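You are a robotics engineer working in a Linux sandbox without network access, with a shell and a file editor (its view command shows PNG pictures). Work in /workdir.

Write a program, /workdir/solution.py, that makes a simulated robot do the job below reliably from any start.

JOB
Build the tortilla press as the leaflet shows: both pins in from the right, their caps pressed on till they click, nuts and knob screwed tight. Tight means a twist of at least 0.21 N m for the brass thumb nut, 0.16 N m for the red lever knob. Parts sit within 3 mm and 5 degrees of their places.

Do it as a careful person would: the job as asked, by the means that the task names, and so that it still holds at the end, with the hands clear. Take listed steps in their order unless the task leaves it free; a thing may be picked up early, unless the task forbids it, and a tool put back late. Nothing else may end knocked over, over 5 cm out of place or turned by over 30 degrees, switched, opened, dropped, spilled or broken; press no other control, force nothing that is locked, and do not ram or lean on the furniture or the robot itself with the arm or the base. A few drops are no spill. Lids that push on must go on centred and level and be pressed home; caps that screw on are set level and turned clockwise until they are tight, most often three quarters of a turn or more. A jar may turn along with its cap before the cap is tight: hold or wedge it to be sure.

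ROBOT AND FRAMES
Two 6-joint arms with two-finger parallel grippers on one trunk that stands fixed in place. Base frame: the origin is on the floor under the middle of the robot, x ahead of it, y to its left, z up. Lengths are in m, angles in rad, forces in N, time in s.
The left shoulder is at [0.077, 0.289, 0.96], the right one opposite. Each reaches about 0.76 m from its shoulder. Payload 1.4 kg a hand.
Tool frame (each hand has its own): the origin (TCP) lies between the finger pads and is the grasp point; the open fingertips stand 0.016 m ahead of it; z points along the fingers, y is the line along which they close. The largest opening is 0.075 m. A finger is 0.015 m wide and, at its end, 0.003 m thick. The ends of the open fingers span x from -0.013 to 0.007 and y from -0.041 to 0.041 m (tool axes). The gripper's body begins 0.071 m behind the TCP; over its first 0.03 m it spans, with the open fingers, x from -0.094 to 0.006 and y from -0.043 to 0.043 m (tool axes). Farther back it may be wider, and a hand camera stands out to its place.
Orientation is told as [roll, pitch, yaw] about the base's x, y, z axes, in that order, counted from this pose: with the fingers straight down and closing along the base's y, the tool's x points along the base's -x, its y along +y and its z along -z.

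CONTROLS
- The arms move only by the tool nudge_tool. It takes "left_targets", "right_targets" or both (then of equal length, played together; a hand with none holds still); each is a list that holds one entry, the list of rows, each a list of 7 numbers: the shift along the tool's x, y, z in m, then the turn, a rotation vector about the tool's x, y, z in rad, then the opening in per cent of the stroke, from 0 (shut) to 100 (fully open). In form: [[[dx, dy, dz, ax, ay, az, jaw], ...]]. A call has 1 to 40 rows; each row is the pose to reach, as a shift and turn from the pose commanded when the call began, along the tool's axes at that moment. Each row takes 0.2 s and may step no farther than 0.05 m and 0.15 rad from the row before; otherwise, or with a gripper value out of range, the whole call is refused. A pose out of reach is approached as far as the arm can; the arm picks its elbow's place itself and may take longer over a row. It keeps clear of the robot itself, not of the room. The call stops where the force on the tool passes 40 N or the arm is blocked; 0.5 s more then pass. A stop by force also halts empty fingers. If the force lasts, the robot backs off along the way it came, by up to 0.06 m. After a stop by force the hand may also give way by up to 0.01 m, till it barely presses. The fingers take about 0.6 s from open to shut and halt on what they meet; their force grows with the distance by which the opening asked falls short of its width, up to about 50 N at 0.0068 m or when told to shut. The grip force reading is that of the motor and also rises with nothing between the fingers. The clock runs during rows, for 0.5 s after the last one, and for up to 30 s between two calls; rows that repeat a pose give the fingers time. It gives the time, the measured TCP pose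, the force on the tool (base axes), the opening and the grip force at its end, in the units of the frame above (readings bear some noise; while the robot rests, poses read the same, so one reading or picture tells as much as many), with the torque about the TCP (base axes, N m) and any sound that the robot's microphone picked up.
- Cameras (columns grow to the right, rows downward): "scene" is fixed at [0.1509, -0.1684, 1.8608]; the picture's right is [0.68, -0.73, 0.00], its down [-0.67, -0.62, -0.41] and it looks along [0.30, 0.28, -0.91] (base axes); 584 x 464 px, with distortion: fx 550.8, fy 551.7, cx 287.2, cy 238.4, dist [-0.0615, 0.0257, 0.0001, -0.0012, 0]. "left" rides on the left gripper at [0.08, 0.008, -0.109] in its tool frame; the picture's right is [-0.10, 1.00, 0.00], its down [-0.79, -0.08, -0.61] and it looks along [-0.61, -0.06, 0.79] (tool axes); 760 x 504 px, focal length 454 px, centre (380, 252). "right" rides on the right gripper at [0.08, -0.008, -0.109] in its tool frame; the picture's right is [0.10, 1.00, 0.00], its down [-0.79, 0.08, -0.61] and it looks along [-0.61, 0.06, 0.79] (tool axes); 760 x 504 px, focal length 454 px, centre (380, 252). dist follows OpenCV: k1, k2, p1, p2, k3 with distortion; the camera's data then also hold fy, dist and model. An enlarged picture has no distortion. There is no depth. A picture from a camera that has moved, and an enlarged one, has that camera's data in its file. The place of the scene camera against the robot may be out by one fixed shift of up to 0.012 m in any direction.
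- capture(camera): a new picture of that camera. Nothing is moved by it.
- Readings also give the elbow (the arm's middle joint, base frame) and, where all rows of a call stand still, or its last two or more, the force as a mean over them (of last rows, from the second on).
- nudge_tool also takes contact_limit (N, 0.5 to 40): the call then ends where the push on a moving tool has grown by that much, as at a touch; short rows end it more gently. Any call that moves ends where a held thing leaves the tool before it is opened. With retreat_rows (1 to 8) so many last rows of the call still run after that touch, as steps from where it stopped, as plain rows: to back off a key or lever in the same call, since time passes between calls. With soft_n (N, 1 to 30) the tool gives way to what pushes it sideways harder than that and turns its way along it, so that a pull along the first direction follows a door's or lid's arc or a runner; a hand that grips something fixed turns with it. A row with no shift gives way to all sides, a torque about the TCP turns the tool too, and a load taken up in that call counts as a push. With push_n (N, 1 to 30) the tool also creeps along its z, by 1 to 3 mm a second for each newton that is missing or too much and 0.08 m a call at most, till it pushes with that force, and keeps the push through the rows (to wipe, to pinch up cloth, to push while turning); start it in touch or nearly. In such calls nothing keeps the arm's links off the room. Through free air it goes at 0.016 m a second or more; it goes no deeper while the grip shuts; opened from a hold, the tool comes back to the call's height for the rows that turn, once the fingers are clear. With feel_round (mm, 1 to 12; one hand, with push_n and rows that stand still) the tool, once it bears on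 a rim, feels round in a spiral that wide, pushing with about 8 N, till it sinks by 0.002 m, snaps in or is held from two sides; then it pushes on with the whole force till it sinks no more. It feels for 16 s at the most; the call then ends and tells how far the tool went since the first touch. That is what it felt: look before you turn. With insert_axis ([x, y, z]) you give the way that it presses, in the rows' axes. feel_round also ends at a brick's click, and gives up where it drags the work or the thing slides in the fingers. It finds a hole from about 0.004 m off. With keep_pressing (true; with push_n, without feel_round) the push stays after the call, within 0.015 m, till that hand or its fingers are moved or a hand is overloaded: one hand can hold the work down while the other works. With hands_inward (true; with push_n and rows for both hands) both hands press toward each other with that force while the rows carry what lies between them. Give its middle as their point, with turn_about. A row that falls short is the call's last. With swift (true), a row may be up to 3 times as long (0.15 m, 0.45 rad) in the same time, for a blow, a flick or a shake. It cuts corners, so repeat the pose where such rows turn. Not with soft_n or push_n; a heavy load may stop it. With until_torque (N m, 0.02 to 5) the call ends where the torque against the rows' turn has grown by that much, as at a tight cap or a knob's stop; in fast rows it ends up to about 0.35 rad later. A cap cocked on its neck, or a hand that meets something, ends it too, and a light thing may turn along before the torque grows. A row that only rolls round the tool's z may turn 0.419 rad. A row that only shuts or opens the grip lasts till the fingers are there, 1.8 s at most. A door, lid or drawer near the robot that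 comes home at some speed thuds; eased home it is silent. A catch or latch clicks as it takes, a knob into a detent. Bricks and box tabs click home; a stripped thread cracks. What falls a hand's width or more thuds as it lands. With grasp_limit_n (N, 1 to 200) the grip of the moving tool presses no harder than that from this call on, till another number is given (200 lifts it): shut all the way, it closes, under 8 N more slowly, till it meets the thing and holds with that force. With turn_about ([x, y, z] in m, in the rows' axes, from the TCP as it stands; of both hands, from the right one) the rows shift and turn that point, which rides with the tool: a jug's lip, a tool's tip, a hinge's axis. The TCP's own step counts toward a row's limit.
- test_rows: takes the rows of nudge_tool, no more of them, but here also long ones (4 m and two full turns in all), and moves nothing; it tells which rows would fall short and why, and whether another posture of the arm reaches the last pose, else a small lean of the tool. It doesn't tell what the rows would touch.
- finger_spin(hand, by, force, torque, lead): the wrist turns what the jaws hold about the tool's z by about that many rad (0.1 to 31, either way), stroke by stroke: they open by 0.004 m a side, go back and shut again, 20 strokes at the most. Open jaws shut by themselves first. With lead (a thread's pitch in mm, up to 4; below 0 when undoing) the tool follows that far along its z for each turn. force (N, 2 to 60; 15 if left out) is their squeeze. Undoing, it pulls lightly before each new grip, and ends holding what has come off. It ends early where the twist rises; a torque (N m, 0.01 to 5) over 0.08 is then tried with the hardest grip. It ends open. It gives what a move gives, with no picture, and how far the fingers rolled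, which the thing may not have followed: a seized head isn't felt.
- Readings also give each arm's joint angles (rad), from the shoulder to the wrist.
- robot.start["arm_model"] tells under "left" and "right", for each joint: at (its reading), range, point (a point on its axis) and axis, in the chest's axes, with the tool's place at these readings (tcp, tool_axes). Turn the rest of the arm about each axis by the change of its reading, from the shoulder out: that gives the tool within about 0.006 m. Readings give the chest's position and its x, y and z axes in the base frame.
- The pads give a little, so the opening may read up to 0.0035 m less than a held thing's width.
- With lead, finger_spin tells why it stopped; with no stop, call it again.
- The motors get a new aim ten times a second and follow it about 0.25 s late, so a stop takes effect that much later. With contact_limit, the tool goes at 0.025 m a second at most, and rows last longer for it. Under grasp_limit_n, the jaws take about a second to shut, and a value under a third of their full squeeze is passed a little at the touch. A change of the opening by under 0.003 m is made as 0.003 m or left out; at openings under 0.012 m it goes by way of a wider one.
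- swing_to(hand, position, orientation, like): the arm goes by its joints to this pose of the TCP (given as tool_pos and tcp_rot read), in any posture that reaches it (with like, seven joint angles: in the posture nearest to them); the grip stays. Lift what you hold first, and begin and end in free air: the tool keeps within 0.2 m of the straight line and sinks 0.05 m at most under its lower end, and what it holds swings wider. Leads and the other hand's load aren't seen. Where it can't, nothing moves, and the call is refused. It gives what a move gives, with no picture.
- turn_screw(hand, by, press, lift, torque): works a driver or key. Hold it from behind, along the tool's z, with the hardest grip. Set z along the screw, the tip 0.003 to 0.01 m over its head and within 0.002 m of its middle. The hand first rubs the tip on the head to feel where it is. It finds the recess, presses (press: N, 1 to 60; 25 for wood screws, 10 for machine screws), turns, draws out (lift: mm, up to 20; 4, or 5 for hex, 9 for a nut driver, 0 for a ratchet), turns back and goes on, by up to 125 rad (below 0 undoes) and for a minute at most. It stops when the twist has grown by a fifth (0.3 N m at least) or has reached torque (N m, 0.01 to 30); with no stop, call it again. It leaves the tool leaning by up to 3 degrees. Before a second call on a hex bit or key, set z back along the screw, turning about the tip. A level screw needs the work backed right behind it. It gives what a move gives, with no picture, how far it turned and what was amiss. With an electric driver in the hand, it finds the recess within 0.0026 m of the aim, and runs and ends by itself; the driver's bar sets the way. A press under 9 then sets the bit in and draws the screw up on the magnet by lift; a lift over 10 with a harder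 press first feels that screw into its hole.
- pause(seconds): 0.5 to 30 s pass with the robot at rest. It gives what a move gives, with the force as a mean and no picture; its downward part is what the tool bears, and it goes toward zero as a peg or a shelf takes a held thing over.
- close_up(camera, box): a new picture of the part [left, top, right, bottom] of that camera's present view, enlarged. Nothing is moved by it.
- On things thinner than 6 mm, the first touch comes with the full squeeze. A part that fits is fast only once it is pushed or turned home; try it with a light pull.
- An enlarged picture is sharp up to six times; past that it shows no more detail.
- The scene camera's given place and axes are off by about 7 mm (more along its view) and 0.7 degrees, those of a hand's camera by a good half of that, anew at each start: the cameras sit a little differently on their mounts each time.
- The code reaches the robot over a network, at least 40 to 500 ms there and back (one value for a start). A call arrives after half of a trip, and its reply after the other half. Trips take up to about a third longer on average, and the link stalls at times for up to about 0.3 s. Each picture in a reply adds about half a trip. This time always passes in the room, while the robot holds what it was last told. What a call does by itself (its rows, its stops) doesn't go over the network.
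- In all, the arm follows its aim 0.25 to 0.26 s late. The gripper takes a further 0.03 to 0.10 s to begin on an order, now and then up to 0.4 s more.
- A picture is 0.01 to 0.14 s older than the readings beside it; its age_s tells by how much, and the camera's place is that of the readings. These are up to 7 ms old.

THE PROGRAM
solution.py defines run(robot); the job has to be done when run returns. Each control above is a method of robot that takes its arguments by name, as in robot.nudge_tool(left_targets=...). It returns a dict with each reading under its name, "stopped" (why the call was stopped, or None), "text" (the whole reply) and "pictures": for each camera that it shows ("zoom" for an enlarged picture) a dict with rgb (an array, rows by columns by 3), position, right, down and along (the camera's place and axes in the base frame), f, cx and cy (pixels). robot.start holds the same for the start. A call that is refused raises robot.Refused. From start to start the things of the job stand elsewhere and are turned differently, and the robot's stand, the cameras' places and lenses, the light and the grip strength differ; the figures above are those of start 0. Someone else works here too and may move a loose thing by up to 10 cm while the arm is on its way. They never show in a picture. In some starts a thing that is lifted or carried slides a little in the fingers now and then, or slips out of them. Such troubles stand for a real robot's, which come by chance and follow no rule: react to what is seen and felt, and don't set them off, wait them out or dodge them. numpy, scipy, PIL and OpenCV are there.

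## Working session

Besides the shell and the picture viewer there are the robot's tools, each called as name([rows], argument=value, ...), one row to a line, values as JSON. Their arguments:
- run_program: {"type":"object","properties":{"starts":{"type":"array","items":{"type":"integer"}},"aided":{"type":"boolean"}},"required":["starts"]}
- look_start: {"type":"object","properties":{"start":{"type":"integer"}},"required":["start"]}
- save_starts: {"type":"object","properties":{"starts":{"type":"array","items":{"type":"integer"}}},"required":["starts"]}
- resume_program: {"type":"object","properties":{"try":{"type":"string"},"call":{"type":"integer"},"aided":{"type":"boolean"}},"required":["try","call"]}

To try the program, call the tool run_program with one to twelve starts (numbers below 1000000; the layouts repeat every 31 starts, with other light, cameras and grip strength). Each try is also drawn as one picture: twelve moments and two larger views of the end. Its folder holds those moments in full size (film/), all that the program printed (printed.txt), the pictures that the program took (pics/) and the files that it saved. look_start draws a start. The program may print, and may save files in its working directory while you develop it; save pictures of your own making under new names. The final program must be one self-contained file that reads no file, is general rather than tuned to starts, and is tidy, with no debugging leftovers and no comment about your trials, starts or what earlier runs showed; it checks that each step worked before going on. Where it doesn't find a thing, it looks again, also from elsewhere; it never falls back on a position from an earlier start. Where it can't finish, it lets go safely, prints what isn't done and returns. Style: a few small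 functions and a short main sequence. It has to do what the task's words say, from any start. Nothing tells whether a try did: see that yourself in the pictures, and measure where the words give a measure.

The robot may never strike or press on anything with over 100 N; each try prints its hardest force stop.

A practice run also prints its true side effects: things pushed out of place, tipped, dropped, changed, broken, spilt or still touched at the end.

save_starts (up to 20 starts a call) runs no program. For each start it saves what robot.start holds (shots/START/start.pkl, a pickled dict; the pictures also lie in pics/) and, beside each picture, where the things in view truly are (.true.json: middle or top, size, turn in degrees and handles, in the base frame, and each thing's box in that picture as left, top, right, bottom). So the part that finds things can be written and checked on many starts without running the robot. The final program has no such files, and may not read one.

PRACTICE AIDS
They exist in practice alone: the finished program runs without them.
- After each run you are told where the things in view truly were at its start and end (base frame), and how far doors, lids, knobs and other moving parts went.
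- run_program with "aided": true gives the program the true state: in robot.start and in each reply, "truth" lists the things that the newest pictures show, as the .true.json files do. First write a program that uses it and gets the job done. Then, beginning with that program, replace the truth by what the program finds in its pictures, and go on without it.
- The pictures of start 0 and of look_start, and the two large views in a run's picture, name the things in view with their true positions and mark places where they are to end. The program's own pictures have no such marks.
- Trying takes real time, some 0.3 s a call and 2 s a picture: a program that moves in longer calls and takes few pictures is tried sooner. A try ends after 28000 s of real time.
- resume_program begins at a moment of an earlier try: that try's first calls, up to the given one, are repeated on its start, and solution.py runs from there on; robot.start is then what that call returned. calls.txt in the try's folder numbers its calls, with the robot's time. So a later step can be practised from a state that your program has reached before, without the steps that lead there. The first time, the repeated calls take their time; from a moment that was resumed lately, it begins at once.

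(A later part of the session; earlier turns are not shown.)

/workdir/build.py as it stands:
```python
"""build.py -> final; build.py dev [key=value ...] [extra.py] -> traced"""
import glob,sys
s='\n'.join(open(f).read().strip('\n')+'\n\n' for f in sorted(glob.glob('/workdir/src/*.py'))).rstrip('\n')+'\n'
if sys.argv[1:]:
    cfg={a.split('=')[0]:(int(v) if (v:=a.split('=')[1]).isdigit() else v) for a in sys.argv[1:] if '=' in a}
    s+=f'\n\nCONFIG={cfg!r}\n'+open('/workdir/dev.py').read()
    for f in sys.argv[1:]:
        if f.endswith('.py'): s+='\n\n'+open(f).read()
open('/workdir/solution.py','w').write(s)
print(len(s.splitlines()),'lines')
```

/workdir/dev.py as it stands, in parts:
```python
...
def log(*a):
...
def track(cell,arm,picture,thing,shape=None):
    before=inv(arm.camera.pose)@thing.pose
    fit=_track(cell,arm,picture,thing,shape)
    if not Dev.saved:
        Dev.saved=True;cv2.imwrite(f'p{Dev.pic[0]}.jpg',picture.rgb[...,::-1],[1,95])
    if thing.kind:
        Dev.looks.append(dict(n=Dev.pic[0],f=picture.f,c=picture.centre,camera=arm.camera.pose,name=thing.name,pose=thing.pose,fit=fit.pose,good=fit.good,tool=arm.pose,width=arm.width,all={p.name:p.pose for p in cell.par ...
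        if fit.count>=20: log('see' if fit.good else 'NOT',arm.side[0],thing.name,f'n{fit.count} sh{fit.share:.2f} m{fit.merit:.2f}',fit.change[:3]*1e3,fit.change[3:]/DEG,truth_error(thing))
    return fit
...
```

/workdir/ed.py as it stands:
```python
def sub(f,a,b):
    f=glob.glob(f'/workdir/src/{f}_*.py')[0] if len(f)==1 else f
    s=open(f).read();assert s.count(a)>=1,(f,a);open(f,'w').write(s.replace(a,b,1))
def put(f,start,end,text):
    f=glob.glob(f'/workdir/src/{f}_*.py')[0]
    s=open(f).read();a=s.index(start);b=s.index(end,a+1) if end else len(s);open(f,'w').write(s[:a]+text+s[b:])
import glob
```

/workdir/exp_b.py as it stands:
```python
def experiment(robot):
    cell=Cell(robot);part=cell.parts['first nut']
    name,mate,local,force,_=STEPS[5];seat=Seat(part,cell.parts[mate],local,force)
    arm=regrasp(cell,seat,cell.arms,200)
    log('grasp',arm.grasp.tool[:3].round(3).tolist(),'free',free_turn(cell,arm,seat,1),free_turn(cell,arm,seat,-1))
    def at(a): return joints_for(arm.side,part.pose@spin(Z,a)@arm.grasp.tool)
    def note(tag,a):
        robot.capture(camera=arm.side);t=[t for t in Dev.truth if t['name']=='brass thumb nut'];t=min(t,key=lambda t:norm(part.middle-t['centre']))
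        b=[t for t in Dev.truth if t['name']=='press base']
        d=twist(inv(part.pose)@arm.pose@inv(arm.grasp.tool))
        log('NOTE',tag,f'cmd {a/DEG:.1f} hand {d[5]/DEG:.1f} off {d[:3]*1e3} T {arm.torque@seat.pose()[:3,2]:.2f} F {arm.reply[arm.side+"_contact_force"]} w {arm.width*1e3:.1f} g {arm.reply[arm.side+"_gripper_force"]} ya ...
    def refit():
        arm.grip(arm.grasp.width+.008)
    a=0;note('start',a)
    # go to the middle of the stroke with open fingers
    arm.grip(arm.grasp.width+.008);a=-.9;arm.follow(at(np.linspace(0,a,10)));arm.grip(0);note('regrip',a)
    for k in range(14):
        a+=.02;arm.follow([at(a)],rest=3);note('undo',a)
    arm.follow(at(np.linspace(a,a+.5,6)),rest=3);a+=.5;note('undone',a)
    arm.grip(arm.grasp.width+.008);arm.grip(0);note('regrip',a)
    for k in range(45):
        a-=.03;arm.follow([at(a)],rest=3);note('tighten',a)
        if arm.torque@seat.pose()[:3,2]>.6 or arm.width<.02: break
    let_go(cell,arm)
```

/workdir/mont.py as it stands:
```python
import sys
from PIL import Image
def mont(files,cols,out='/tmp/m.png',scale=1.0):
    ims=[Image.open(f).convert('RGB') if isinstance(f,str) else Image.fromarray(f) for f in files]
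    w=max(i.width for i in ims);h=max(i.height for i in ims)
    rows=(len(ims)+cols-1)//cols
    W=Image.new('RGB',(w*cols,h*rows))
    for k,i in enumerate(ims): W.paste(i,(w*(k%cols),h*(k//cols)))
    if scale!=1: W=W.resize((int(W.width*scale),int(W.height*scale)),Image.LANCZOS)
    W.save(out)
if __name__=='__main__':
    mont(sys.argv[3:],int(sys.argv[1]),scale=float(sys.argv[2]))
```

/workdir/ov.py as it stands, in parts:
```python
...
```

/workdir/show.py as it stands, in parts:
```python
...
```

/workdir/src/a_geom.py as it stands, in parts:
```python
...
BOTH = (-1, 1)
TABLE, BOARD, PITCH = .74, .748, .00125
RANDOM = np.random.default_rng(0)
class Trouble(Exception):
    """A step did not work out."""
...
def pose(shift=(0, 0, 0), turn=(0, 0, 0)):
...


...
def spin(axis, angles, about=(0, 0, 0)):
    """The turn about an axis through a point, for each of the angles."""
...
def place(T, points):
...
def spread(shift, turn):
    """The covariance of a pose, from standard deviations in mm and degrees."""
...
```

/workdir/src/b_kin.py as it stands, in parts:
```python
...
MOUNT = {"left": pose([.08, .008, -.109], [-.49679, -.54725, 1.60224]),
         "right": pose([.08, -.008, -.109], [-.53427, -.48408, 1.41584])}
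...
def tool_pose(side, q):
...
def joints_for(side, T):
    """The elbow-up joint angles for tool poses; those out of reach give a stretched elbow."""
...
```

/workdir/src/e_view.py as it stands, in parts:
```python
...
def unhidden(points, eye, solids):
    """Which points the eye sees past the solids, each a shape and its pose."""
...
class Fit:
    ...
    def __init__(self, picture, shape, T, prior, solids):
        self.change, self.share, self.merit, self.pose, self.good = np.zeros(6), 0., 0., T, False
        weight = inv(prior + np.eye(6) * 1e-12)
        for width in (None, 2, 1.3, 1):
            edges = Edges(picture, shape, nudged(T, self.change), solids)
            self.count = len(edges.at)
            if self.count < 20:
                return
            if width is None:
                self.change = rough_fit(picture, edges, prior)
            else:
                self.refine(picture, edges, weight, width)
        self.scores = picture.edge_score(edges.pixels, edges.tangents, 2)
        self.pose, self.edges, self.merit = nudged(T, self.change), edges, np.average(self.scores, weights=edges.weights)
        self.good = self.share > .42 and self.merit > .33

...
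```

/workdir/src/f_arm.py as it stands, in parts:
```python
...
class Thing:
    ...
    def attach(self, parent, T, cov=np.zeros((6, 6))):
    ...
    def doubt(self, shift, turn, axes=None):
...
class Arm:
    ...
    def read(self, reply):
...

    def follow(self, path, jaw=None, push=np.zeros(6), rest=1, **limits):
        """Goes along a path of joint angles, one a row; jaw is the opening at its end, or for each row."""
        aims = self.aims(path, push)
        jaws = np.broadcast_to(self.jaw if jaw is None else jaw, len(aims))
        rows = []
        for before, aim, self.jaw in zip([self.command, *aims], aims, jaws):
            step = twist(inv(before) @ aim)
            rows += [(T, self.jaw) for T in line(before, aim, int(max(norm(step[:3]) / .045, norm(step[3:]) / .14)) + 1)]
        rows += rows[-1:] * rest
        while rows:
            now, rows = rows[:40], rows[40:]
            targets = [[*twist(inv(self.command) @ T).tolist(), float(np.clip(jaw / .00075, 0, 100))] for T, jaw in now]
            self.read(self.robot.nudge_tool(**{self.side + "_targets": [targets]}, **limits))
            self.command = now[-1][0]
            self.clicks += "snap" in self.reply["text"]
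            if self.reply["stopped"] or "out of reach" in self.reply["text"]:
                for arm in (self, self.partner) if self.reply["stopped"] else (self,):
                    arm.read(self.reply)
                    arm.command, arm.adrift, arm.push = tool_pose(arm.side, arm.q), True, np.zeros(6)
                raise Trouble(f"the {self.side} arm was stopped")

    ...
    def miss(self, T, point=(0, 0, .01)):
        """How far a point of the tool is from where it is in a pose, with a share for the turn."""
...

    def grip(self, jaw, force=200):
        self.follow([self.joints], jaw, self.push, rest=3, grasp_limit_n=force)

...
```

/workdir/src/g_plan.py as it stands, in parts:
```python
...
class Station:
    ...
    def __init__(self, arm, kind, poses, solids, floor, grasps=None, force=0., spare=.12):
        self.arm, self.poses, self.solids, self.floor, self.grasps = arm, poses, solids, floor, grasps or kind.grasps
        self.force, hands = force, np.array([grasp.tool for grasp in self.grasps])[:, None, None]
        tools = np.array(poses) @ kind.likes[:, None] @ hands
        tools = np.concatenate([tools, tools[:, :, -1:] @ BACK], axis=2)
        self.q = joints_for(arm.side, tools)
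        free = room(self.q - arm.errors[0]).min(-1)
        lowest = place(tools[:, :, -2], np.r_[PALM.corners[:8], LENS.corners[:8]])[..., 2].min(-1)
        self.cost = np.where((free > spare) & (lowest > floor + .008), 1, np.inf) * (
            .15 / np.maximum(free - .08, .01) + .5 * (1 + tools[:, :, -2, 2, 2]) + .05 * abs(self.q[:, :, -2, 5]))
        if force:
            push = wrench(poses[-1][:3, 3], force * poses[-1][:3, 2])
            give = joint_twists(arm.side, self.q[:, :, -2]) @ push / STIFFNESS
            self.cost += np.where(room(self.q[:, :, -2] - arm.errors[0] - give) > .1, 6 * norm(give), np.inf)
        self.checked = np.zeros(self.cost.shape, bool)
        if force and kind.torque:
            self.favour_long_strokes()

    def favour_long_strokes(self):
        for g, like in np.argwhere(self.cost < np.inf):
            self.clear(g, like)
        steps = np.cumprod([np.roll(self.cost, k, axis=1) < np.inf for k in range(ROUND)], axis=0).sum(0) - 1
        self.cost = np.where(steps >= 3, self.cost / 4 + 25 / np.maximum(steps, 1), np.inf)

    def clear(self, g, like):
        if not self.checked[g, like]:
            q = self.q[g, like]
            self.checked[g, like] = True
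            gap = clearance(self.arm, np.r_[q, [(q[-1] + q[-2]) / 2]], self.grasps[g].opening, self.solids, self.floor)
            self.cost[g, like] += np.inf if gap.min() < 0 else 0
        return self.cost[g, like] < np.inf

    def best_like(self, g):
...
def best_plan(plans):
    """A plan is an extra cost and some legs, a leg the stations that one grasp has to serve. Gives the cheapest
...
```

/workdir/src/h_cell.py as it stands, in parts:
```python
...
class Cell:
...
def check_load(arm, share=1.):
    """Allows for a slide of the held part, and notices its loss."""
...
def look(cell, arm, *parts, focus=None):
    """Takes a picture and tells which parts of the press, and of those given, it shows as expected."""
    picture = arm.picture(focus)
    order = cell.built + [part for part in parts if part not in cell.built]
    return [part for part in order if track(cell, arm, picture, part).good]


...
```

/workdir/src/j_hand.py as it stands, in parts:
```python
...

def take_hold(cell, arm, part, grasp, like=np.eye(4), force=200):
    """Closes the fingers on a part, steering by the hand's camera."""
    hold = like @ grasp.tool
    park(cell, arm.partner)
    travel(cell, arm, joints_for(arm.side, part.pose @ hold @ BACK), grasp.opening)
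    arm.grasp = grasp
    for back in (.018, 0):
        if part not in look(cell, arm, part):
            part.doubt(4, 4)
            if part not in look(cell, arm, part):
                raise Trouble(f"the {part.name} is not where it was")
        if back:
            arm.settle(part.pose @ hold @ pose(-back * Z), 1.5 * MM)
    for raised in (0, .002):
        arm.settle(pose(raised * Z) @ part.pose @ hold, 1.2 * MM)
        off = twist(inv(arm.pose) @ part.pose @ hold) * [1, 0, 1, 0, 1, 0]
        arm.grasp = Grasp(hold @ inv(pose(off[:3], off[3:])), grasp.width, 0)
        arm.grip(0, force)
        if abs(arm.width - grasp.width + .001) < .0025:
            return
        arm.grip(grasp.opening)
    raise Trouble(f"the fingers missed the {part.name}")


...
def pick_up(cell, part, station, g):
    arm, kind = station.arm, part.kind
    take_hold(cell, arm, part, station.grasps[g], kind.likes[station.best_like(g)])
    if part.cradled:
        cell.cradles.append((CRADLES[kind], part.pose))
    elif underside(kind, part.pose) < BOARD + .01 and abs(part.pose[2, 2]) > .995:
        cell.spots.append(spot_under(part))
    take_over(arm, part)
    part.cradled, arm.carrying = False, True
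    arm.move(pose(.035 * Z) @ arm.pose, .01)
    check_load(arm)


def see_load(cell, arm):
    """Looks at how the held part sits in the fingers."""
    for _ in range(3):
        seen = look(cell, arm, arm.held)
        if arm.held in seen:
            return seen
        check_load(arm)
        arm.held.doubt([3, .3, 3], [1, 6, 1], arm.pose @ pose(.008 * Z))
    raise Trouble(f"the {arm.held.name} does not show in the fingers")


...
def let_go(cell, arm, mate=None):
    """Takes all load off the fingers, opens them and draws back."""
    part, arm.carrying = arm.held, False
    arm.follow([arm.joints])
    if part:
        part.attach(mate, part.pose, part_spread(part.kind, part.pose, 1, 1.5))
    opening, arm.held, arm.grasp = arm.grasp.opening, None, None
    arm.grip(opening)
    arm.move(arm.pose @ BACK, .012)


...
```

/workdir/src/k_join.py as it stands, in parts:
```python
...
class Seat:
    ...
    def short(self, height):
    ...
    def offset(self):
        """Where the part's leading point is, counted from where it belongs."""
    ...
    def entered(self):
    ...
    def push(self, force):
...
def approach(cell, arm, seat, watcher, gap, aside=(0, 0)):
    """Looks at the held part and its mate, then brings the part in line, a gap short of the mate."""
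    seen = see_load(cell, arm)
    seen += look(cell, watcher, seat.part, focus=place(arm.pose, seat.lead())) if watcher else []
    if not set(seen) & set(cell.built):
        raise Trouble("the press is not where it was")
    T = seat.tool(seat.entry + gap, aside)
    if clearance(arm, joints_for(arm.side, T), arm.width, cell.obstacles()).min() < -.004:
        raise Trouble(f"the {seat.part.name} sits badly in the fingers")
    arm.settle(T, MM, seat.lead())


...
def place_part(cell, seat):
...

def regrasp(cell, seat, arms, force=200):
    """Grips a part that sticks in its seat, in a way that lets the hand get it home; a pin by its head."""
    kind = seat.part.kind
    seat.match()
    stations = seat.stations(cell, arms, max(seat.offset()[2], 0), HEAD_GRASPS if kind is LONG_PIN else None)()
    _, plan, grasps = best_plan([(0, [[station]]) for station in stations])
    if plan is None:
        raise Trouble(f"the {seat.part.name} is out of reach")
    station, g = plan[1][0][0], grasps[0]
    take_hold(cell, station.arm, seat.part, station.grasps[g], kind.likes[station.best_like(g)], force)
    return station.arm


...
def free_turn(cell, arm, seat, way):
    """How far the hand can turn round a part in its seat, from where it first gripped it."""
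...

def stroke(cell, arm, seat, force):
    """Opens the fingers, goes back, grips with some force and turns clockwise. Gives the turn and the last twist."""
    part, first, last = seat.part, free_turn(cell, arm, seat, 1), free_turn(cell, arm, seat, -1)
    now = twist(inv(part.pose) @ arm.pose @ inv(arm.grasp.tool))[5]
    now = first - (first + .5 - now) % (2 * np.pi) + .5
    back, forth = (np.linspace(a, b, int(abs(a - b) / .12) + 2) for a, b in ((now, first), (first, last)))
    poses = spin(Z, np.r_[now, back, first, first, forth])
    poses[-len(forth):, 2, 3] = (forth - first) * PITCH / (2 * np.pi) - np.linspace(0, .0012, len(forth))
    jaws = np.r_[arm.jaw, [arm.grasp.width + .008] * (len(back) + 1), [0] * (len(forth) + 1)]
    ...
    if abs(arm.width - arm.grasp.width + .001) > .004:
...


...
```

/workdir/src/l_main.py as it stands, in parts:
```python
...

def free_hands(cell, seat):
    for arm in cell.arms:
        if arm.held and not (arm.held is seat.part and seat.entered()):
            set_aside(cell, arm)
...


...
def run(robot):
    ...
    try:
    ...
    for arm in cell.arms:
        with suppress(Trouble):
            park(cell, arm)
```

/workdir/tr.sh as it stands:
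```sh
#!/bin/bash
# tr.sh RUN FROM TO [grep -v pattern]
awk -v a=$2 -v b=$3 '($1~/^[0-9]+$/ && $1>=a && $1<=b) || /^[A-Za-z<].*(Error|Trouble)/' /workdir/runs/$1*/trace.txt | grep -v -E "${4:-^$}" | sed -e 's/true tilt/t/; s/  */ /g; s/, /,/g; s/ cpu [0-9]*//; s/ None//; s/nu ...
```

```bash
cd /workdir; grep -E "NOTE|grasp \[|STOP|heard|Error" runs/021*/trace.txt | sed 's/  */ /g' | cut -c1-170
```

```text
 521 1180.0 grasp [[-0.932, -0.259, -0.254, 0.001], [-0.25, 0.966, -0.068, 0.0], [0.263, 0.0, -0.965, 0.018]] free 0.08 -1.44
 522 1180.0 NOTE start cmd 0.0 hand 0.0 off [ 0.9 -0.6 -0.1] T 0.03 F [-1.1, 0.5, 2.6] w 26.9 g 56.0 yaw -127.0 base -98.0
 526 1186.0 NOTE regrip cmd -51.6 hand -51.6 off [-0.2 -0.2 0.0] T -0.09 F [0.8, 0.0, 2.1] w 26.7 g 55.6 yaw -126.0 base -98.0
 528 1187.7 NOTE undo cmd -50.4 hand -51.1 off [ 0.5 -0.7 -0.1] T -0.18 F [2.4, 1.0, 4.6] w 26.7 g 55.9 yaw -126.0 base -98.0
 530 1189.4 NOTE undo cmd -49.3 hand -50.2 off [ 0.8 -0.6 -0.1] T -0.08 F [-0.1, -1.0, -0.4] w 26.7 g 56.4 yaw -126.0 base -98.0
 532 1191.3 NOTE undo cmd -48.1 hand -49.6 off [ 0.8 -0.7 0.0] T -0.18 F [1.2, -1.3, 2.2] w 26.7 g 56.3 yaw -125.0 base -98.0
 534 1193.0 NOTE undo cmd -47.0 hand -48.6 off [ 0.6 -0.6 -0.0] T -0.16 F [0.9, 0.3, 2.8] w 26.7 g 56.1 yaw -124.0 base -98.0
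 536 1194.7 NOTE undo cmd -45.8 hand -47.2 off [ 0.7 -0.5 0.0] T -0.25 F [1.4, -0.1, 2.8] w 26.7 g 55.8 yaw -123.0 base -98.0
 538 1196.5 NOTE undo cmd -44.7 hand -46.2 off [ 0.4 -0.5 0.0] T -0.17 F [1.3, 0.8, 2.5] w 26.7 g 55.8 yaw -122.0 base -98.0
 540 1198.2 NOTE undo cmd -43.5 hand -44.9 off [ 0.6 -0.5 -0.0] T -0.18 F [2.4, 0.2, 3.7] w 26.7 g 55.9 yaw -120.0 base -98.0
 542 1199.9 NOTE undo cmd -42.4 hand -43.8 off [ 0.5 -0.4 0.0] T -0.19 F [2.5, 0.8, 3.6] w 26.7 g 55.8 yaw -119.0 base -98.0
 544 1201.6 NOTE undo cmd -41.3 hand -42.6 off [ 0.7 -0.5 -0.1] T -0.17 F [2.3, 0.3, 3.6] w 26.7 g 56.3 yaw -118.0 base -98.0
 546 1203.3 NOTE undo cmd -40.1 hand -41.9 off [-0.3 -0.5 -0.0] T -0.17 F [0.9, 2.3, 2.4] w 26.7 g 56.6 yaw -117.0 base -98.0
 548 1205.1 NOTE undo cmd -39.0 hand -40.5 off [ 0.5 -0.5 -0.1] T -0.10 F [1.8, 1.9, 2.4] w 26.7 g 55.9 yaw -116.0 base -98.0
 550 1206.8 NOTE undo cmd -37.8 hand -39.6 off [ 0.4 -0.6 -0.0] T -0.21 F [0.1, 0.9, 1.2] w 26.7 g 56.1 yaw -115.0 base -98.0
 552 1208.5 NOTE undo cmd -36.7 hand -38.4 off [ 0.4 -0.6 -0.1] T -0.12 F [0.1, 1.0, 1.9] w 26.7 g 55.8 yaw -114.0 base -98.0
 554 1210.2 NOTE undo cmd -35.5 hand -37.4 off [ 0.8 -0.6 -0.1] T -0.14 F [0.8, -0.4, 0.6] w 26.7 g 55.2 yaw -113.0 base -98.0
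 556 1213.0 NOTE undone cmd -6.9 hand -7.3 off [ 0.9 -1.0 0.2] T -0.07 F [1.0, -0.2, 0.9] w 26.7 g 56.0 yaw -82.0 base -98.0
 559 1216.2 NOTE regrip cmd -6.9 hand -7.6 off [-0.3 -1.1 0.5] T 0.02 F [-1.7, 1.2, 0.3] w 26.7 g 56.1 yaw -82.0 base -98.0
 561 1217.9 NOTE tighten cmd -8.6 hand -8.4 off [ 0.6 -0.5 0.2] T 0.17 F [-2.0, 0.0, 0.2] w 26.7 g 56.0 yaw -82.0 base -98.0
 563 1219.6 NOTE tighten cmd -10.3 hand -9.5 off [ 0.6 -0.7 0.1] T 0.08 F [-1.9, -0.8, -0.5] w 26.7 g 56.0 yaw -82.0 base -98.0
 565 1221.3 NOTE tighten cmd -12.0 hand -11.0 off [ 0.7 -0.6 0.0] T 0.18 F [-1.2, -0.3, 1.1] w 26.5 g 55.7 yaw -83.0 base -98.0
 567 1223.0 NOTE tighten cmd -13.8 hand -13.2 off [ 0.3 -0.4 0.1] T 0.12 F [-1.7, 1.5, 1.3] w 26.2 g 56.5 yaw -83.0 base -98.0
 569 1224.7 NOTE tighten cmd -15.5 hand -15.0 off [ 0.3 -0.3 0.2] T -0.01 F [-0.4, 0.4, 0.0] w 26.0 g 56.2 yaw -83.0 base -98.0
 571 1226.5 NOTE tighten cmd -17.2 hand -17.0 off [ 0.9 -0.4 -0.2] T -0.10 F [1.2, 0.0, 1.9] w 25.8 g 56.2 yaw -82.0 base -98.0
 573 1228.2 NOTE tighten cmd -18.9 hand -18.6 off [ 0.8 -0.4 -0.2] T -0.04 F [-0.6, 0.7, 0.2] w 25.5 g 55.7 yaw -82.0 base -98.0
 575 1229.9 NOTE tighten cmd -20.6 hand -20.2 off [ 1.3 -0.4 -0.1] T 0.00 F [-0.4, 0.9, 0.9] w 25.3 g 56.1 yaw -82.0 base -98.0
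 577 1231.6 NOTE tighten cmd -22.3 hand -21.8 off [ 1.3 -0.5 -0.3] T 0.09 F [-0.5, -0.2, 1.3] w 25.3 g 56.5 yaw -84.0 base -98.0
 579 1233.3 NOTE tighten cmd -24.1 hand -23.1 off [ 1.6 -0.6 -0.3] T 0.19 F [-0.9, 2.0, 3.2] w 25.1 g 56.3 yaw -85.0 base -98.0
 581 1235.0 NOTE tighten cmd -25.8 hand -24.6 off [ 1.6 -0.5 -0.3] T 0.06 F [-0.1, 0.5, 3.2] w 25.1 g 55.7 yaw -86.0 base -98.0
 583 1236.8 NOTE tighten cmd -27.5 hand -26.3 off [ 1.4 -0.5 -0.2] T 0.12 F [-0.1, 1.8, 2.6] w 25.1 g 56.1 yaw -88.0 base -98.0
 585 1238.5 NOTE tighten cmd -29.2 hand -28.2 off [ 1.2 -0.5 -0.2] T 0.12 F [0.0, 1.7, 2.8] w 25.1 g 55.9 yaw -90.0 base -98.0
 587 1240.2 NOTE tighten cmd -30.9 hand -29.4 off [ 1.2 -0.6 -0.0] T 0.12 F [0.8, 1.4, 1.0] w 25.1 g 55.9 yaw -91.0 base -98.0
 589 1242.0 NOTE tighten cmd -32.7 hand -31.0 off [ 1.3 -0.5 -0.2] T 0.12 F [0.8, 1.6, 2.3] w 25.1 g 55.9 yaw -92.0 base -98.0
 591 1243.8 NOTE tighten cmd -34.4 hand -33.0 off [ 1.1 -0.7 -0.3] T 0.13 F [1.0, 3.6, 2.6] w 25.1 g 56.3 yaw -94.0 base -98.0
 593 1245.5 NOTE tighten cmd -36.1 hand -34.6 off [ 1.5 -0.8 -0.1] T 0.13 F [-1.3, 0.5, 0.3] w 25.1 g 55.9 yaw -96.0 base -98.0
 595 1247.2 NOTE tighten cmd -37.8 hand -36.2 off [ 1.3 -0.8 -0.1] T 0.13 F [-0.3, 1.2, 0.3] w 25.1 g 55.8 yaw -97.0 base -98.0
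 597 1248.9 NOTE tighten cmd -39.5 hand -38.4 off [ 1.2 -1.0 -0.1] T 0.14 F [0.3, 1.7, 0.0] w 25.1 g 55.9 yaw -99.0 base -98.0
 599 1250.7 NOTE tighten cmd -41.3 hand -40.1 off [ 1.4 -1.0 -0.1] T 0.15 F [-0.8, 0.4, 1.0] w 25.1 g 56.0 yaw -101.0 base -98.0
 601 1252.3 NOTE tighten cmd -43.0 hand -41.3 off [ 1.3 -1.0 -0.1] T 0.10 F [0.4, 1.2, 1.6] w 25.1 g 55.9 yaw -102.0 base -98.0
 603 1254.1 NOTE tighten cmd -44.7 hand -42.8 off [ 1.1 -1.1 0.1] T 0.15 F [2.9, 1.3, 3.0] w 25.1 g 55.9 yaw -103.0 base -98.0
 605 1255.8 NOTE tighten cmd -46.4 hand -44.8 off [ 1.4 -1.1 -0.4] T 0.17 F [-0.7, -0.6, 2.1] w 25.1 g 55.9 yaw -105.0 base -98.0
 607 1257.5 NOTE tighten cmd -48.1 hand -46.2 off [ 1.3 -1.0 -0.4] T 0.27 F [0.9, 0.0, 0.5] w 25.1 g 55.6 yaw -107.0 base -98.0
 609 1259.2 NOTE tighten cmd -49.8 hand -47.4 off [ 1.5 -0.9 -0.5] T 0.18 F [0.9, -0.7, 1.9] w 25.1 g 55.5 yaw -108.0 base -98.0
 611 1260.9 NOTE tighten cmd -51.6 hand -49.4 off [ 1.3 -1.0 -0.4] T 0.37 F [0.1, 1.7, 0.5] w 25.1 g 55.7 yaw -110.0 base -98.0
 613 1262.6 NOTE tighten cmd -53.3 hand -51.6 off [ 1.4 -1.2 -0.5] T 0.22 F [0.9, -0.7, 2.7] w 25.1 g 56.2 yaw -112.0 base -98.0
 615 1264.3 NOTE tighten cmd -55.0 hand -53.0 off [ 1.0 -1.3 -0.2] T 0.30 F [0.1, 1.1, -0.6] w 25.1 g 56.3 yaw -113.0 base -98.0
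 617 1266.2 NOTE tighten cmd -56.7 hand -55.0 off [ 1.0 -1.5 -0.3] T 0.26 F [0.7, 2.1, 0.6] w 25.1 g 55.7 yaw -115.0 base -98.0
 619 1268.0 NOTE tighten cmd -58.4 hand -56.9 off [ 1.0 -1.6 -0.2] T 0.34 F [0.1, 1.8, 1.5] w 25.1 g 56.0 yaw -117.0 base -98.0
 621 1269.7 NOTE tighten cmd -60.2 hand -58.2 off [ 1.2 -1.6 -0.3] T 0.18 F [-0.4, 0.3, 3.0] w 25.1 g 56.1 yaw -118.0 base -98.0
 623 1271.4 NOTE tighten cmd -61.9 hand -60.1 off [ 1.0 -1.7 -0.2] T 0.26 F [0.9, 1.5, 1.6] w 25.1 g 56.2 yaw -120.0 base -98.0
 625 1273.2 NOTE tighten cmd -63.6 hand -61.3 off [ 1.0 -1.7 -0.3] T 0.22 F [0.2, 1.4, 3.1] w 25.1 g 56.1 yaw -121.0 base -98.0
 627 1274.9 NOTE tighten cmd -65.3 hand -63.2 off [ 0.9 -1.6 -0.4] T 0.28 F [1.0, 0.6, 2.7] w 25.1 g 55.7 yaw -123.0 base -98.0
 629 1276.6 NOTE tighten cmd -67.0 hand -65.3 off [ 1.1 -2.1 -0.1] T 0.38 F [0.7, 3.2, 2.0] w 25.1 g 56.2 yaw -124.0 base -98.0
 631 1278.3 NOTE tighten cmd -68.8 hand -67.1 off [ 1.3 -2.2 -0.3] T 0.25 F [0.3, 1.6, 1.8] w 25.1 g 56.3 yaw -126.0 base -98.0
 633 1280.0 NOTE tighten cmd -70.5 hand -69.0 off [ 1.2 -2.3 -0.3] T 0.30 F [-0.5, 1.8, 1.9] w 25.1 g 56.0 yaw -128.0 base -98.0
 635 1281.7 NOTE tighten cmd -72.2 hand -70.7 off [ 1.2 -2.3 -0.3] T 0.29 F [0.6, 2.5, 2.0] w 25.1 g 56.1 yaw -130.0 base -98.0
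 637 1283.5 NOTE tighten cmd -73.9 hand -72.2 off [ 1.1 -2.4 -0.4] T 0.31 F [-0.3, 2.0, 2.2] w 25.1 g 56.1 yaw -131.0 base -98.0
 639 1285.2 NOTE tighten cmd -75.6 hand -73.7 off [ 1.1 -2.5 -0.1] T 0.27 F [-0.5, 1.2, 1.0] w 25.3 g 55.9 yaw -132.0 base -98.0
 641 1286.9 NOTE tighten cmd -77.3 hand -75.9 off [ 0.9 -2.6 -0.1] T 0.32 F [-0.9, 2.4, 1.0] w 25.3 g 56.0 yaw -135.0 base -98.0
 643 1288.6 NOTE tighten cmd -79.1 hand -77.3 off [ 0.8 -2.7 -0.1] T 0.30 F [1.3, 2.7, 0.2] w 25.3 g 56.2 yaw -136.0 base -98.0
 645 1290.3 NOTE tighten cmd -80.8 hand -78.7 off [ 0.9 -2.7 -0.2] T 0.43 F [-1.2, 1.3, 0.2] w 25.3 g 55.6 yaw -137.0 base -98.0
 647 1292.1 NOTE tighten cmd -82.5 hand -80.7 off [ 0.7 -2.8 -0.3] T 0.37 F [0.2, 2.7, 0.2] w 25.3 g 56.5 yaw -139.0 base -98.0
 649 1293.8 NOTE tighten cmd -84.2 hand -82.2 off [ 0.7 -2.8 -0.3] T 0.38 F [0.6, 1.4, 0.5] w 25.3 g 56.2 yaw -141.0 base -98.0
```

```bash
cd /workdir
python - <<'E'
import sys;sys.path.insert(0,'/workdir')
from ed import *
put('k','def stroke(',None,'''def go_back(arm, part, angle, first):
    """Opens the fingers, turns back round the part and grips it again."""
    angles = np.r_[angle, np.linspace(angle, first, int(abs(first - angle) / .12) + 2), first]
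    arm.follow(joints_for(arm.side, part.pose @ spin(Z, angles) @ arm.grasp.tool), arm.grasp.width + .01)
    arm.grip(0)


def stroke(arm, seat, angle, turn):
    """Turns the part clockwise with a light push, and gives the twist that this takes in the end."""
    part, turns = seat.part, np.linspace(0, turn, int(turn / .11) + 2)[1:]
    sunk = min(turn * PITCH / (2 * np.pi), max(seat.offset()[2], 0))
    poses = spin(Z, angle - turns)
    poses[:, 2, 3] = -sunk * turns / turn
    arm.follow(joints_for(arm.side, part.pose @ poses @ arm.grasp.tool), push=seat.push(2), rest=3)
    if abs(arm.width - arm.grasp.width + .001) > .004 or arm.miss(part.pose @ poses[-1] @ arm.grasp.tool) > .007:
        raise Trouble(f"the fingers have lost the {part.name}")
    part.attach(seat.mate, seat.pose(seat.offset()[2] - sunk), spread([.3, .3, 1.2], .3))
    return arm.torque @ seat.pose()[:3, 2]


def screw_on(cell, seat):
    """Turns stroke by stroke, each too short to overtighten, till the twist is well above what the part needs."""
    part, angle, twists = seat.part, 0, [0]
    if not seat.entered():
        place_part(cell, seat.short(THREAD))
        part.doubt([0, 0, 2], 0)
    arm = regrasp(cell, seat, cell.arms)
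    for count in range(120):
        goal = 1.6 * part.kind.torque + np.clip(np.median(twists), .06, .15)
        if np.mean(twists[-3:]) > goal:
            return let_go(cell, arm)
        if count % 4 == 1:
            look(cell, arm, part)
        first, last = (free_turn(cell, arm, seat, way) for way in (1, -1))
        if angle < last + .25:
            go_back(arm, part, angle, first)
            angle = first
        turn = max(min((goal - twists[-1]) / TWIST_RATE, angle - last), .08)
        twists.append(stroke(arm, seat, angle, turn))
        angle -= turn
    raise Trouble(f"the {part.name} does not get tight")
''')
sub('a','TABLE, BOARD, PITCH = .74, .748, .00125','TABLE, BOARD = .74, .748\nPITCH, THREAD, TWIST_RATE = .00125, .0065, .3')
sub('g','''        if force and kind.torque:
            self.favour_long_strokes()
''','')
sub('g','25 / np.maximum(steps, 1)','25 / np.clip(steps, 1, 8)')
sub('k','''    _, plan, grasps = best_plan([(0, [[station]]) for station in stations])
    if plan is None:
        raise Trouble(f"the {seat.part.name} is out of reach")''','''    for station in stations if kind.torque else ():
        station.favour_long_strokes()
    _, plan, grasps = best_plan([(0, [[station]]) for station in stations])
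    if plan is None:
        raise Trouble(f"the {seat.part.name} is out of reach")''')
sub('k','def regrasp(cell, seat, arms, force=200):','def regrasp(cell, seat, arms):')
sub('k','kind.likes[station.best_like(g)], force)','kind.likes[station.best_like(g)])')
sub('j','like=np.eye(4), force=200):','like):')
sub('j','arm.grip(0, force)','arm.grip(0)')
sub('f','''    def grip(self, jaw, force=200):
        self.follow([self.joints], jaw, self.push, rest=3, grasp_limit_n=force)''','''    def grip(self, jaw):
        self.follow([self.joints], jaw, self.push, rest=3)''')
sub('f','rest=1, **limits):','rest=1):')
sub('f',', **limits))','))')
sub('j','''    arm.follow([arm.joints])
    if part:''','''    with suppress(Trouble):
        arm.follow([arm.joints])
    if part:''')
sub('l','''    free_hands(cell, seat)
    raise Trouble(f"the {seat.part.name} could not be fitted")''','''    with suppress(Trouble):
        free_hands(cell, seat)
    raise Trouble(f"the {seat.part.name} could not be fitted")''')
E
grep -n "limits\|grasp_limit" src/*.py; python - <<'E'
import sys;sys.path.insert(0,'/workdir')
from ed import *
sub('k','''    arm.follow(joints_for(arm.side, part.pose @ spin(Z, angles) @ arm.grasp.tool), arm.grasp.width + .01)''','''    arm.follow(joints_for(arm.side, part.pose @ spin(Z, angles) @ arm.grasp.tool), arm.grasp.width + .008)''')
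E
cat > exp_c.py <<'E'
_i3=Cell.__init__
def init3(self,robot):
    _i3(self,robot)
    a=self.arms[0];a.read(robot.nudge_tool(left_targets=[[[0,0,0,0,0,0,a.jaw/.00075]]],grasp_limit_n=200))
Cell.__init__=init3
E
python build.py dev cp=020_start4/cp_515.pkl
```

```text
1913 lines
```

resume_program(try="020_start4", call=515, aided=true)

```text
start 4: the program ran to its end; ended at 1258 s after 53 calls; force stops 0; side effects: press nut1 is still touched; picture: runs/022_start4/film.png
truly, at the start (base frame, m): press base middle [0.449, 0.118, 0.772], turned -94.0 degrees; pressing plate middle [0.494, 0.352, 0.774], turned -91.0 degrees; pressure block middle [0.336, 0.36, 0.759], turned 8.0 degrees; lever fork middle [0.587, -0.125, 0.795], turned -90.0 degrees; press lever middle [0.454, 0.493, 0.768], turned -91.0 degrees; long pin middle [0.465, -0.131, 0.764], turned 0.0 degrees; short pin middle [0.405, -0.071, 0.764], turned 0.0 degrees; red pin cap middle [0.404, -0.16, 0.757], turned 180.0 degrees; red pin cap middle [0.404, -0.215, 0.757], turned 180.0 degrees; brass thumb nut middle [0.306, -0.034, 0.758], turned -144.0 degrees; brass thumb nut middle [0.331, -0.094, 0.758], turned -147.0 degrees; red lever knob middle [0.327, -0.205, 0.765], turned 45.0 degrees; blue prep board middle [0.451, 0.398, 0.744], turned -91.0 degrees; black prep board middle [0.45, -0.13, 0.752], turned -90.0 degrees
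truly, at the end (base frame, m): press base middle [0.445, 0.112, 0.772], turned -98.0 degrees; pressing plate middle [0.466, 0.107, 0.796], turned -97.0 degrees; pressure block middle [0.479, 0.106, 0.821], turned -98.0 degrees; lever fork middle [0.344, 0.125, 0.817], turned -98.0 degrees; press lever middle [0.454, 0.493, 0.768], turned -91.0 degrees; long pin middle [0.547, 0.097, 0.781], turned 172.0 degrees; short pin middle [0.405, -0.071, 0.764], turned 0.0 degrees; red pin cap middle [0.404, -0.16, 0.757], turned 180.0 degrees; red pin cap middle [0.56, 0.195, 0.781], turned 172.0 degrees; brass thumb nut middle [0.338, 0.06, 0.82], turned -177.0 degrees; red lever knob middle [0.325, -0.203, 0.765], turned 104.0 degrees; black prep board middle [0.45, -0.13, 0.752], turned -90.0 degrees; blue prep board middle [0.451, 0.398, 0.744], turned -91.0 degrees; red peg middle [0.36, -0.715, 0.748], turned -6.0 degrees; press leaflet middle [0.749, 0.159, 0.873], turned -95.0 degrees; green peg middle [0.365, -0.77, 0.748], turned 5.0 degrees
second nut: the second nut does not show in the fingers
second nut: the second nut does not show in the fingers
second nut: the second nut does not show in the fingers
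second nut: the second nut does not show in the fingers
second nut: the second nut does not show in the fingers
second nut: the second nut does not show in the fingers
Stopped: the second nut could not be fitted. Not done: second nut, lever, short pin, second cap, knob
calls 568 time 1258.1 cpu 14
```

```bash
cd /workdir; W=170 ./tr.sh 022 515 560 'see . (base|plate|long|block|fork|first cap)|NOT . (base|plate|long|block|fork|first)'
```

```text
 515 0.0 == checkpoint do_step
 515 0.0 > do_step seat of second nut
 515 0.0 > screw_on seat of second nut
 515 0.0 > place_part seat of second nut
 515 0.0 > make_room second nut
 515 0.0 > fetch second nut [station(left),station(right)]
 515 0.0 > locate second nut
 515 0.0 > inspect second nut
 515 0.0 > park left
 516 1176.1 . l 23 w43.0 g0.1 F[0.72,0.19,0.3] T[-0.01,-0.01,-0.01] 
 517 1177.8 . swing r w74.7 g0.2 F[-0.1,-0.3,-0.1] T[-0.01,-0.03,0.0] 
 518 1184.7 . r 31 w74.7 g0.0 F[-0.18,-0.03,0.11] T[0.0,0.03,0.0] 
 519 1184.7 see r second nut n89 sh0.77 m0.77 [-2.5 -5.3 -0.6] [-2.3 -0.5 0.0] err[-3.8 5.7 2.7] t 0 yaw -147.0
 520 1192.7 . r 26 w74.7 g0.0 F[-0.41,-0.06,0.44] T[-0.02,0.01,0.02] 
 521 1192.7 see r second nut n107 sh0.73 m0.68 [-4.2 1.8 -4.7] [ 1.5 0.0 -0.0] err[-0.7 7.0 -2.0] t 0 yaw -147.0
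 521 1192.7 < inspect True
 521 1192.7 < locate
 521 1192.7 > plan_fetch second nut [station(left),station(right)]
 521 1192.7 < plan_fetch [station(left),station(left),]
 521 1192.7 > pick_up second nut station(left)
 521 1192.7 > take_hold left second nut
 521 1192.7 > park right
 522 1201.2 . r 35 w74.7 g0.0 F[0.02,0.14,-0.63] T[0.0,0.02,0.02] 
 523 1209.1 . l 36 w43.0 g0.1 F[-1.15,1.44,0.42] T[0.01,-0.04,-0.02] 
 524 1209.1 NOT l second nut n101 sh0.45 m0.29 [ 5.3 -4.5 -2.0] [-0.4 -0.4 -0.0] err[-0.7 7.0 -2.0] t 0 yaw -147.0
 525 1209.1 see l second nut n101 sh0.78 m0.73 [6.8 1.2 3.0] [ 0.3 -0.6 0.0] err[-5.4 2.7 0.8] t 0 yaw -147.0
 526 1211.3 . l 3 w43.0 g0.1 F[-0.7,0.8,0.8] T[-0.01,-0.01,-0.03] 
 527 1212.4 . l 2 w43.0 g0.1 F[0.7,-0.7,-1.1] T[0.02,-0.01,-0.03] 
 528 1213.4 . l 2 w43.0 g0.2 F[0.7,0.6,-0.1] T[0.0,-0.02,-0.03] 
 528 1213.4 settled 1.3
 529 1213.4 see l second nut n104 sh0.75 m0.69 [-0.1 -0.0 1.1] [ 0.1 -0.1 -0.0] err[-5.4 2.8 1.5] t 0 yaw -147.0
 530 1214.9 . l 2 w43.0 g0.0 F[-0.4,-0.6,0.0] T[0.02,0.01,-0.03] 
 531 1216.0 . l 2 w43.0 g0.2 F[0.2,-0.7,-0.2] T[0.0,-0.01,0.01] 
 531 1216.0 settled 1.0
 532 1217.5 . l 4 w26.9 g56.3 F[0.88,-1.39,-0.09] T[0.0,-0.03,0.01] 
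 533 1219.2 . l 5 w26.9 g55.3 F[-0.1,-0.1,-1.8] T[-0.01,-0.04,-0.02] 
 533 1219.2 < fetch station(left)
 533 1219.2 > carry station(left)
 534 1219.2 see l second nut n77 sh0.77 m0.71 [ 0.0 -0.6 1.5] [-0.8 -0.1 0.0] err[-3.8 3.1 1.5] t 0 yaw -147.0
 535 1223.8 . l 17 w26.9 g55.9 F[1.12,-0.88,-0.82] T[0.02,-0.01,0.0] 
 535 1223.8 < carry
 535 1223.8 > align left seat of second nut
 535 1223.8 > watch left seat of second nut 0
 536 1231.9 . r 27 w74.7 g0.1 F[0.23,-0.22,0.44] T[-0.04,0.01,0.02] 
 536 1231.9 < watch right offset [-0.8 0.4 35.0] turn [-0.1 0.0 0.3]
 537 1231.9 see l second nut n53 sh0.79 m0.77 [-0.0 0.2 0.1] [ 1.0 0.1 -0.0] err[-3.2 4.2 2.2] t 1 yaw -176.0
 538 1231.9 see r second nut n82 sh0.69 m0.55 [-2.1 1.3 0.1] [ 0.2 0.9 -0.0] err[-0.9 3.2 2.4] t 1 yaw -176.0
 539 1233.9 . l 2 w26.9 g55.9 F[-0.7,1.0,-0.1] T[0.02,0.03,-0.03] 
 540 1235.0 . l 2 w26.9 g55.7 F[0.5,1.1,-0.8] T[0.03,-0.02,-0.02] 
 541 1236.0 . l 2 w26.9 g56.3 F[0.8,0.2,-1.9] T[-0.04,-0.01,0.04] 
 541 1236.0 settled 0.8
 541 1236.0 > watch left seat of second nut 1
 542 1241.2 . r 12 w74.7 g0.1 F[0.71,-0.47,-0.67] T[-0.02,0.0,-0.01] 
 542 1241.2 < watch right offset [-0.2 0.3 24.8] turn [ 0.0 -0.1 0.0]
 543 1241.2 see l second nut n23 sh0.67 m0.45 [ 0.1 -0.1 -0.1] [-0.1 -0.1 -0.0] err[-1.7 2.7 1.7] t 1 yaw -177.0
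 544 1241.2 see r second nut n72 sh0.74 m0.60 [-1.0 0.7 0.5] [ 0.1 -0.2 -0.0] err[-1.0 2.3 1.9] t 1 yaw -177.0
 545 1243.1 . l 2 w26.9 g55.9 F[0.8,-0.3,-1.0] T[-0.01,0.0,0.03] 
 546 1244.1 . l 2 w26.9 g56.5 F[-1.1,0.0,-0.8] T[0.0,-0.06,0.02] 
 546 1244.1 settled 0.9
 546 1244.1 < align right offset [-0.3 -0.1 22.3] turn [ 0.1 -0.1 0.0]
 546 1244.1 > peck left seat of second nut right
 549 1244.1 < peck TROUBLE the second nut does not show in the fingers
 549 1244.1 < place_part TROUBLE the second nut does not show in the fingers
 549 1244.1 < screw_on TROUBLE the second nut does not show in the fingers
 549 1244.1 PRINT second nut: the second nut does not show in the fingers
 549 1244.1 > free_hands seat of second nut
 549 1244.1 > set_aside left
 549 1244.1 > put_down station(left)
 549 1244.1 > carry station(left)
 552 1244.1 < carry TROUBLE the second nut does not show in the fingers
 552 1244.1 < put_down TROUBLE the second nut does not show in the fingers
 552 1244.1 < set_aside TROUBLE the second nut does not show in the fingers
 552 1244.1 < free_hands TROUBLE the second nut does not show in the fingers
 552 1244.1 PRINT second nut: the second nut does not show in the fingers
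 552 1244.1 > free_hands seat of second nut
 552 1244.1 > set_aside left
 552 1244.1 > put_down station(left)
 552 1244.1 > carry station(left)
 555 1244.1 < carry TROUBLE the second nut does not show in the fingers
 555 1244.1 < put_down TROUBLE the second nut does not show in the fingers
 555 1244.1 < set_aside TROUBLE the second nut does not show in the fingers
 555 1244.1 < free_hands TROUBLE the second nut does not show in the fingers
 555 1244.1 PRINT second nut: the second nut does not show in the fingers
 555 1244.1 > free_hands seat of second nut
 555 1244.1 > set_aside left
 555 1244.1 > put_down station(left)
 555 1244.1 > carry station(left)
 558 1244.1 < carry TROUBLE the second nut does not show in the fingers
 558 1244.1 < put_down TROUBLE the second nut does not show in the fingers
 558 1244.1 < set_aside TROUBLE the second nut does not show in the fingers
 558 1244.1 < free_hands TROUBLE the second nut does not show in the fingers
 558 1244.1 PRINT second nut: the second nut does not show in the fingers
 558 1244.1 > free_hands seat of second nut
 558 1244.1 > set_aside left
 558 1244.1 > put_down station(left)
 558 1244.1 > carry station(left)
```

```bash
cd /workdir; python show.py 022 537 543 544 547
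```

```text
(no output)
```

View /tmp/m.png

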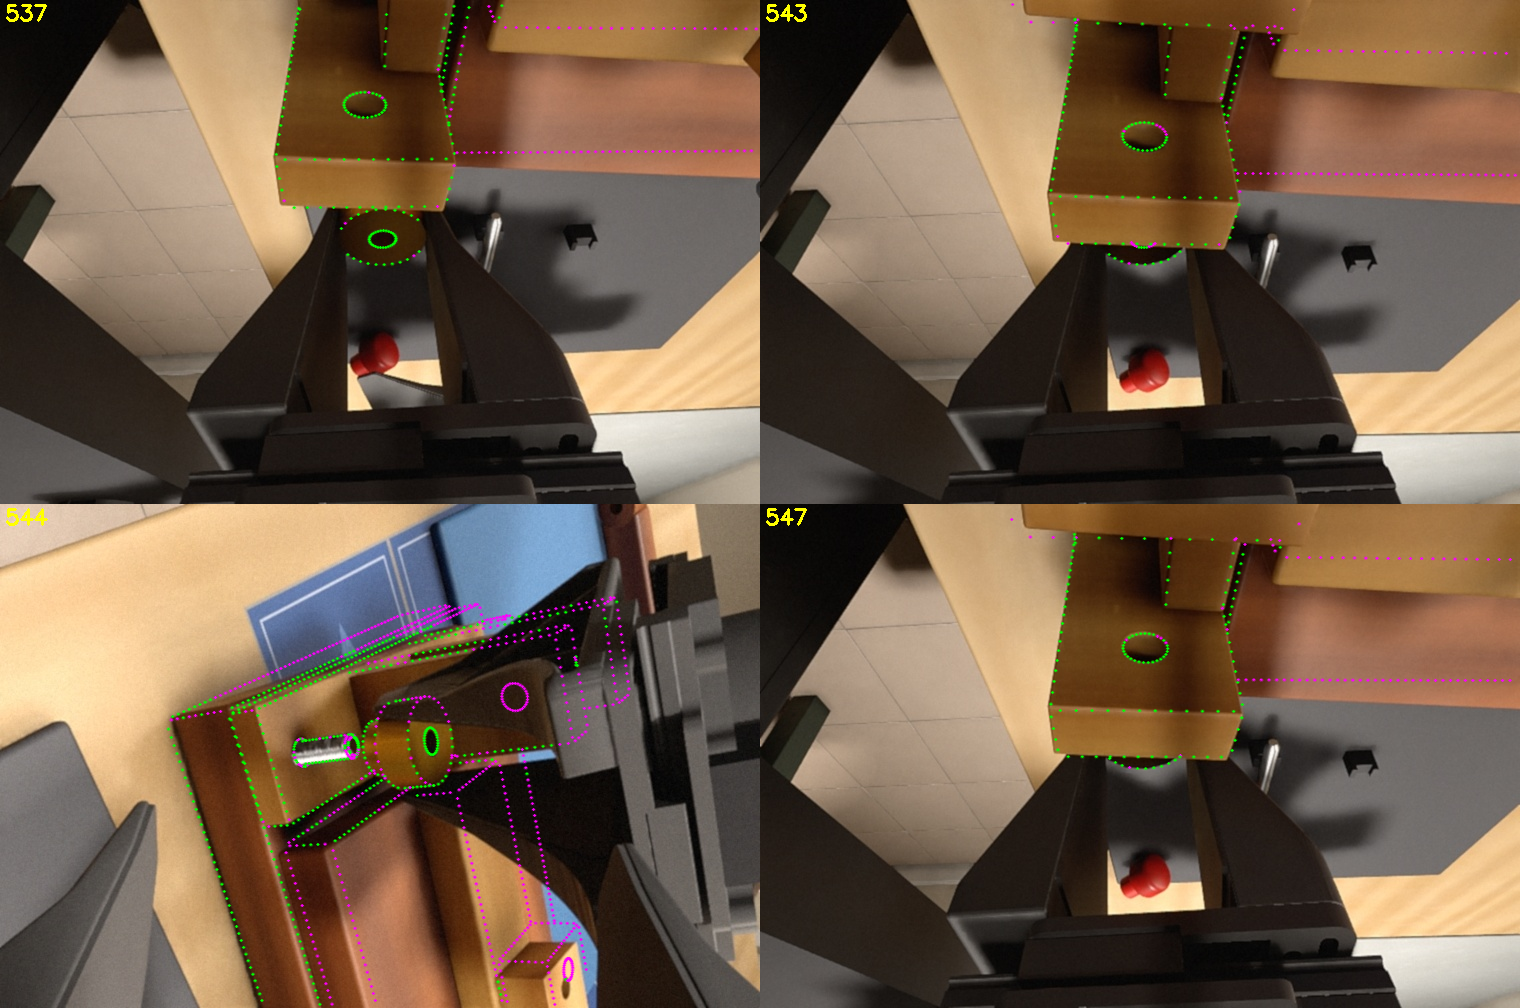

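```bash
cd /workdir; python - <<'E'
import sys;sys.path.insert(0,'/workdir')
from ed import *
sub('g','''            self.cost[g, like] += np.inf if gap.min() < 0 else 0
''','''            T = tool_pose(self.arm.side, q[-2])
            blind = not unhidden(T[None, :3, 3], place(T, MOUNT[self.arm.side][:3, 3]), self.solids)[0]
            self.cost[g, like] += np.inf if gap.min() < 0 else 2 * blind
''')
sub('h','''    """Takes a picture and tells which parts of the press, and of those given, it shows as expected."""
    picture = arm.picture(focus)
    order = cell.built + [part for part in parts if part not in cell.built]
    return [part for part in order if track(cell, arm, picture, part).good]''','''    """Takes a picture and tells which parts of the press, and of those given, it shows (or hides) as expected."""
    picture = arm.picture(focus)
    fits = {part: track(cell, arm, picture, part) for part in dict.fromkeys([*cell.built, *parts])}
    return [part for part, fit in fits.items() if fit.good or fit.hidden and part in parts]''')
sub('e','''            self.count = len(edges.at)
            if self.count < 20:''','''            self.hidden = len(edges.at) < 20
            if self.hidden:''')
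sub('j','''        if arm.held in seen:
            return seen
        check_load(arm)
        arm.held.doubt([3, .3, 3], [1, 6, 1], arm.pose @ pose(.008 * Z))
    raise Trouble(f"the {arm.held.name} does not show in the fingers")''','''        if arm.held in seen:
            break
        check_load(arm)
        arm.held.doubt([3, .3, 3], [1, 6, 1], arm.pose @ pose(.008 * Z))
    return seen''')
sub('k','''    if not set(seen) & set(cell.built):
        raise Trouble("the press is not where it was")''','''    if seat.part not in seen or not set(seen) & set(cell.built):
        raise Trouble(f"the {seat.part.name} and the press do not show as expected")''')
sub('/workdir/dev.py',"if fit.count>=20: log('see' if fit.good else 'NOT',arm.side[0],thing.name,f'n{fit.count} sh","if not fit.hidden: log('see' if fit.good else 'NOT',arm.side[0],thing.name,f'n{len(fit.edges.at)} sh")
E
grep -n "\.count" src/*.py *.py | grep -v "^solution" | head; python build.py dev cp=020_start4/cp_515.pkl
```

```text
ed.py:3:    s=open(f).read();assert s.count(a)>=1,(f,a);open(f,'w').write(s.replace(a,b,1))
tfind.py:36:                if fit.count:
ttrack.py:31:            if fit.count:
ttrack.py:32:                stats.setdefault(th.name,[]).append((fit.share,fit.count))
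ttrack.py:33:                if fit.count>.3*len(th.kind.shape.at):
1915 lines
```

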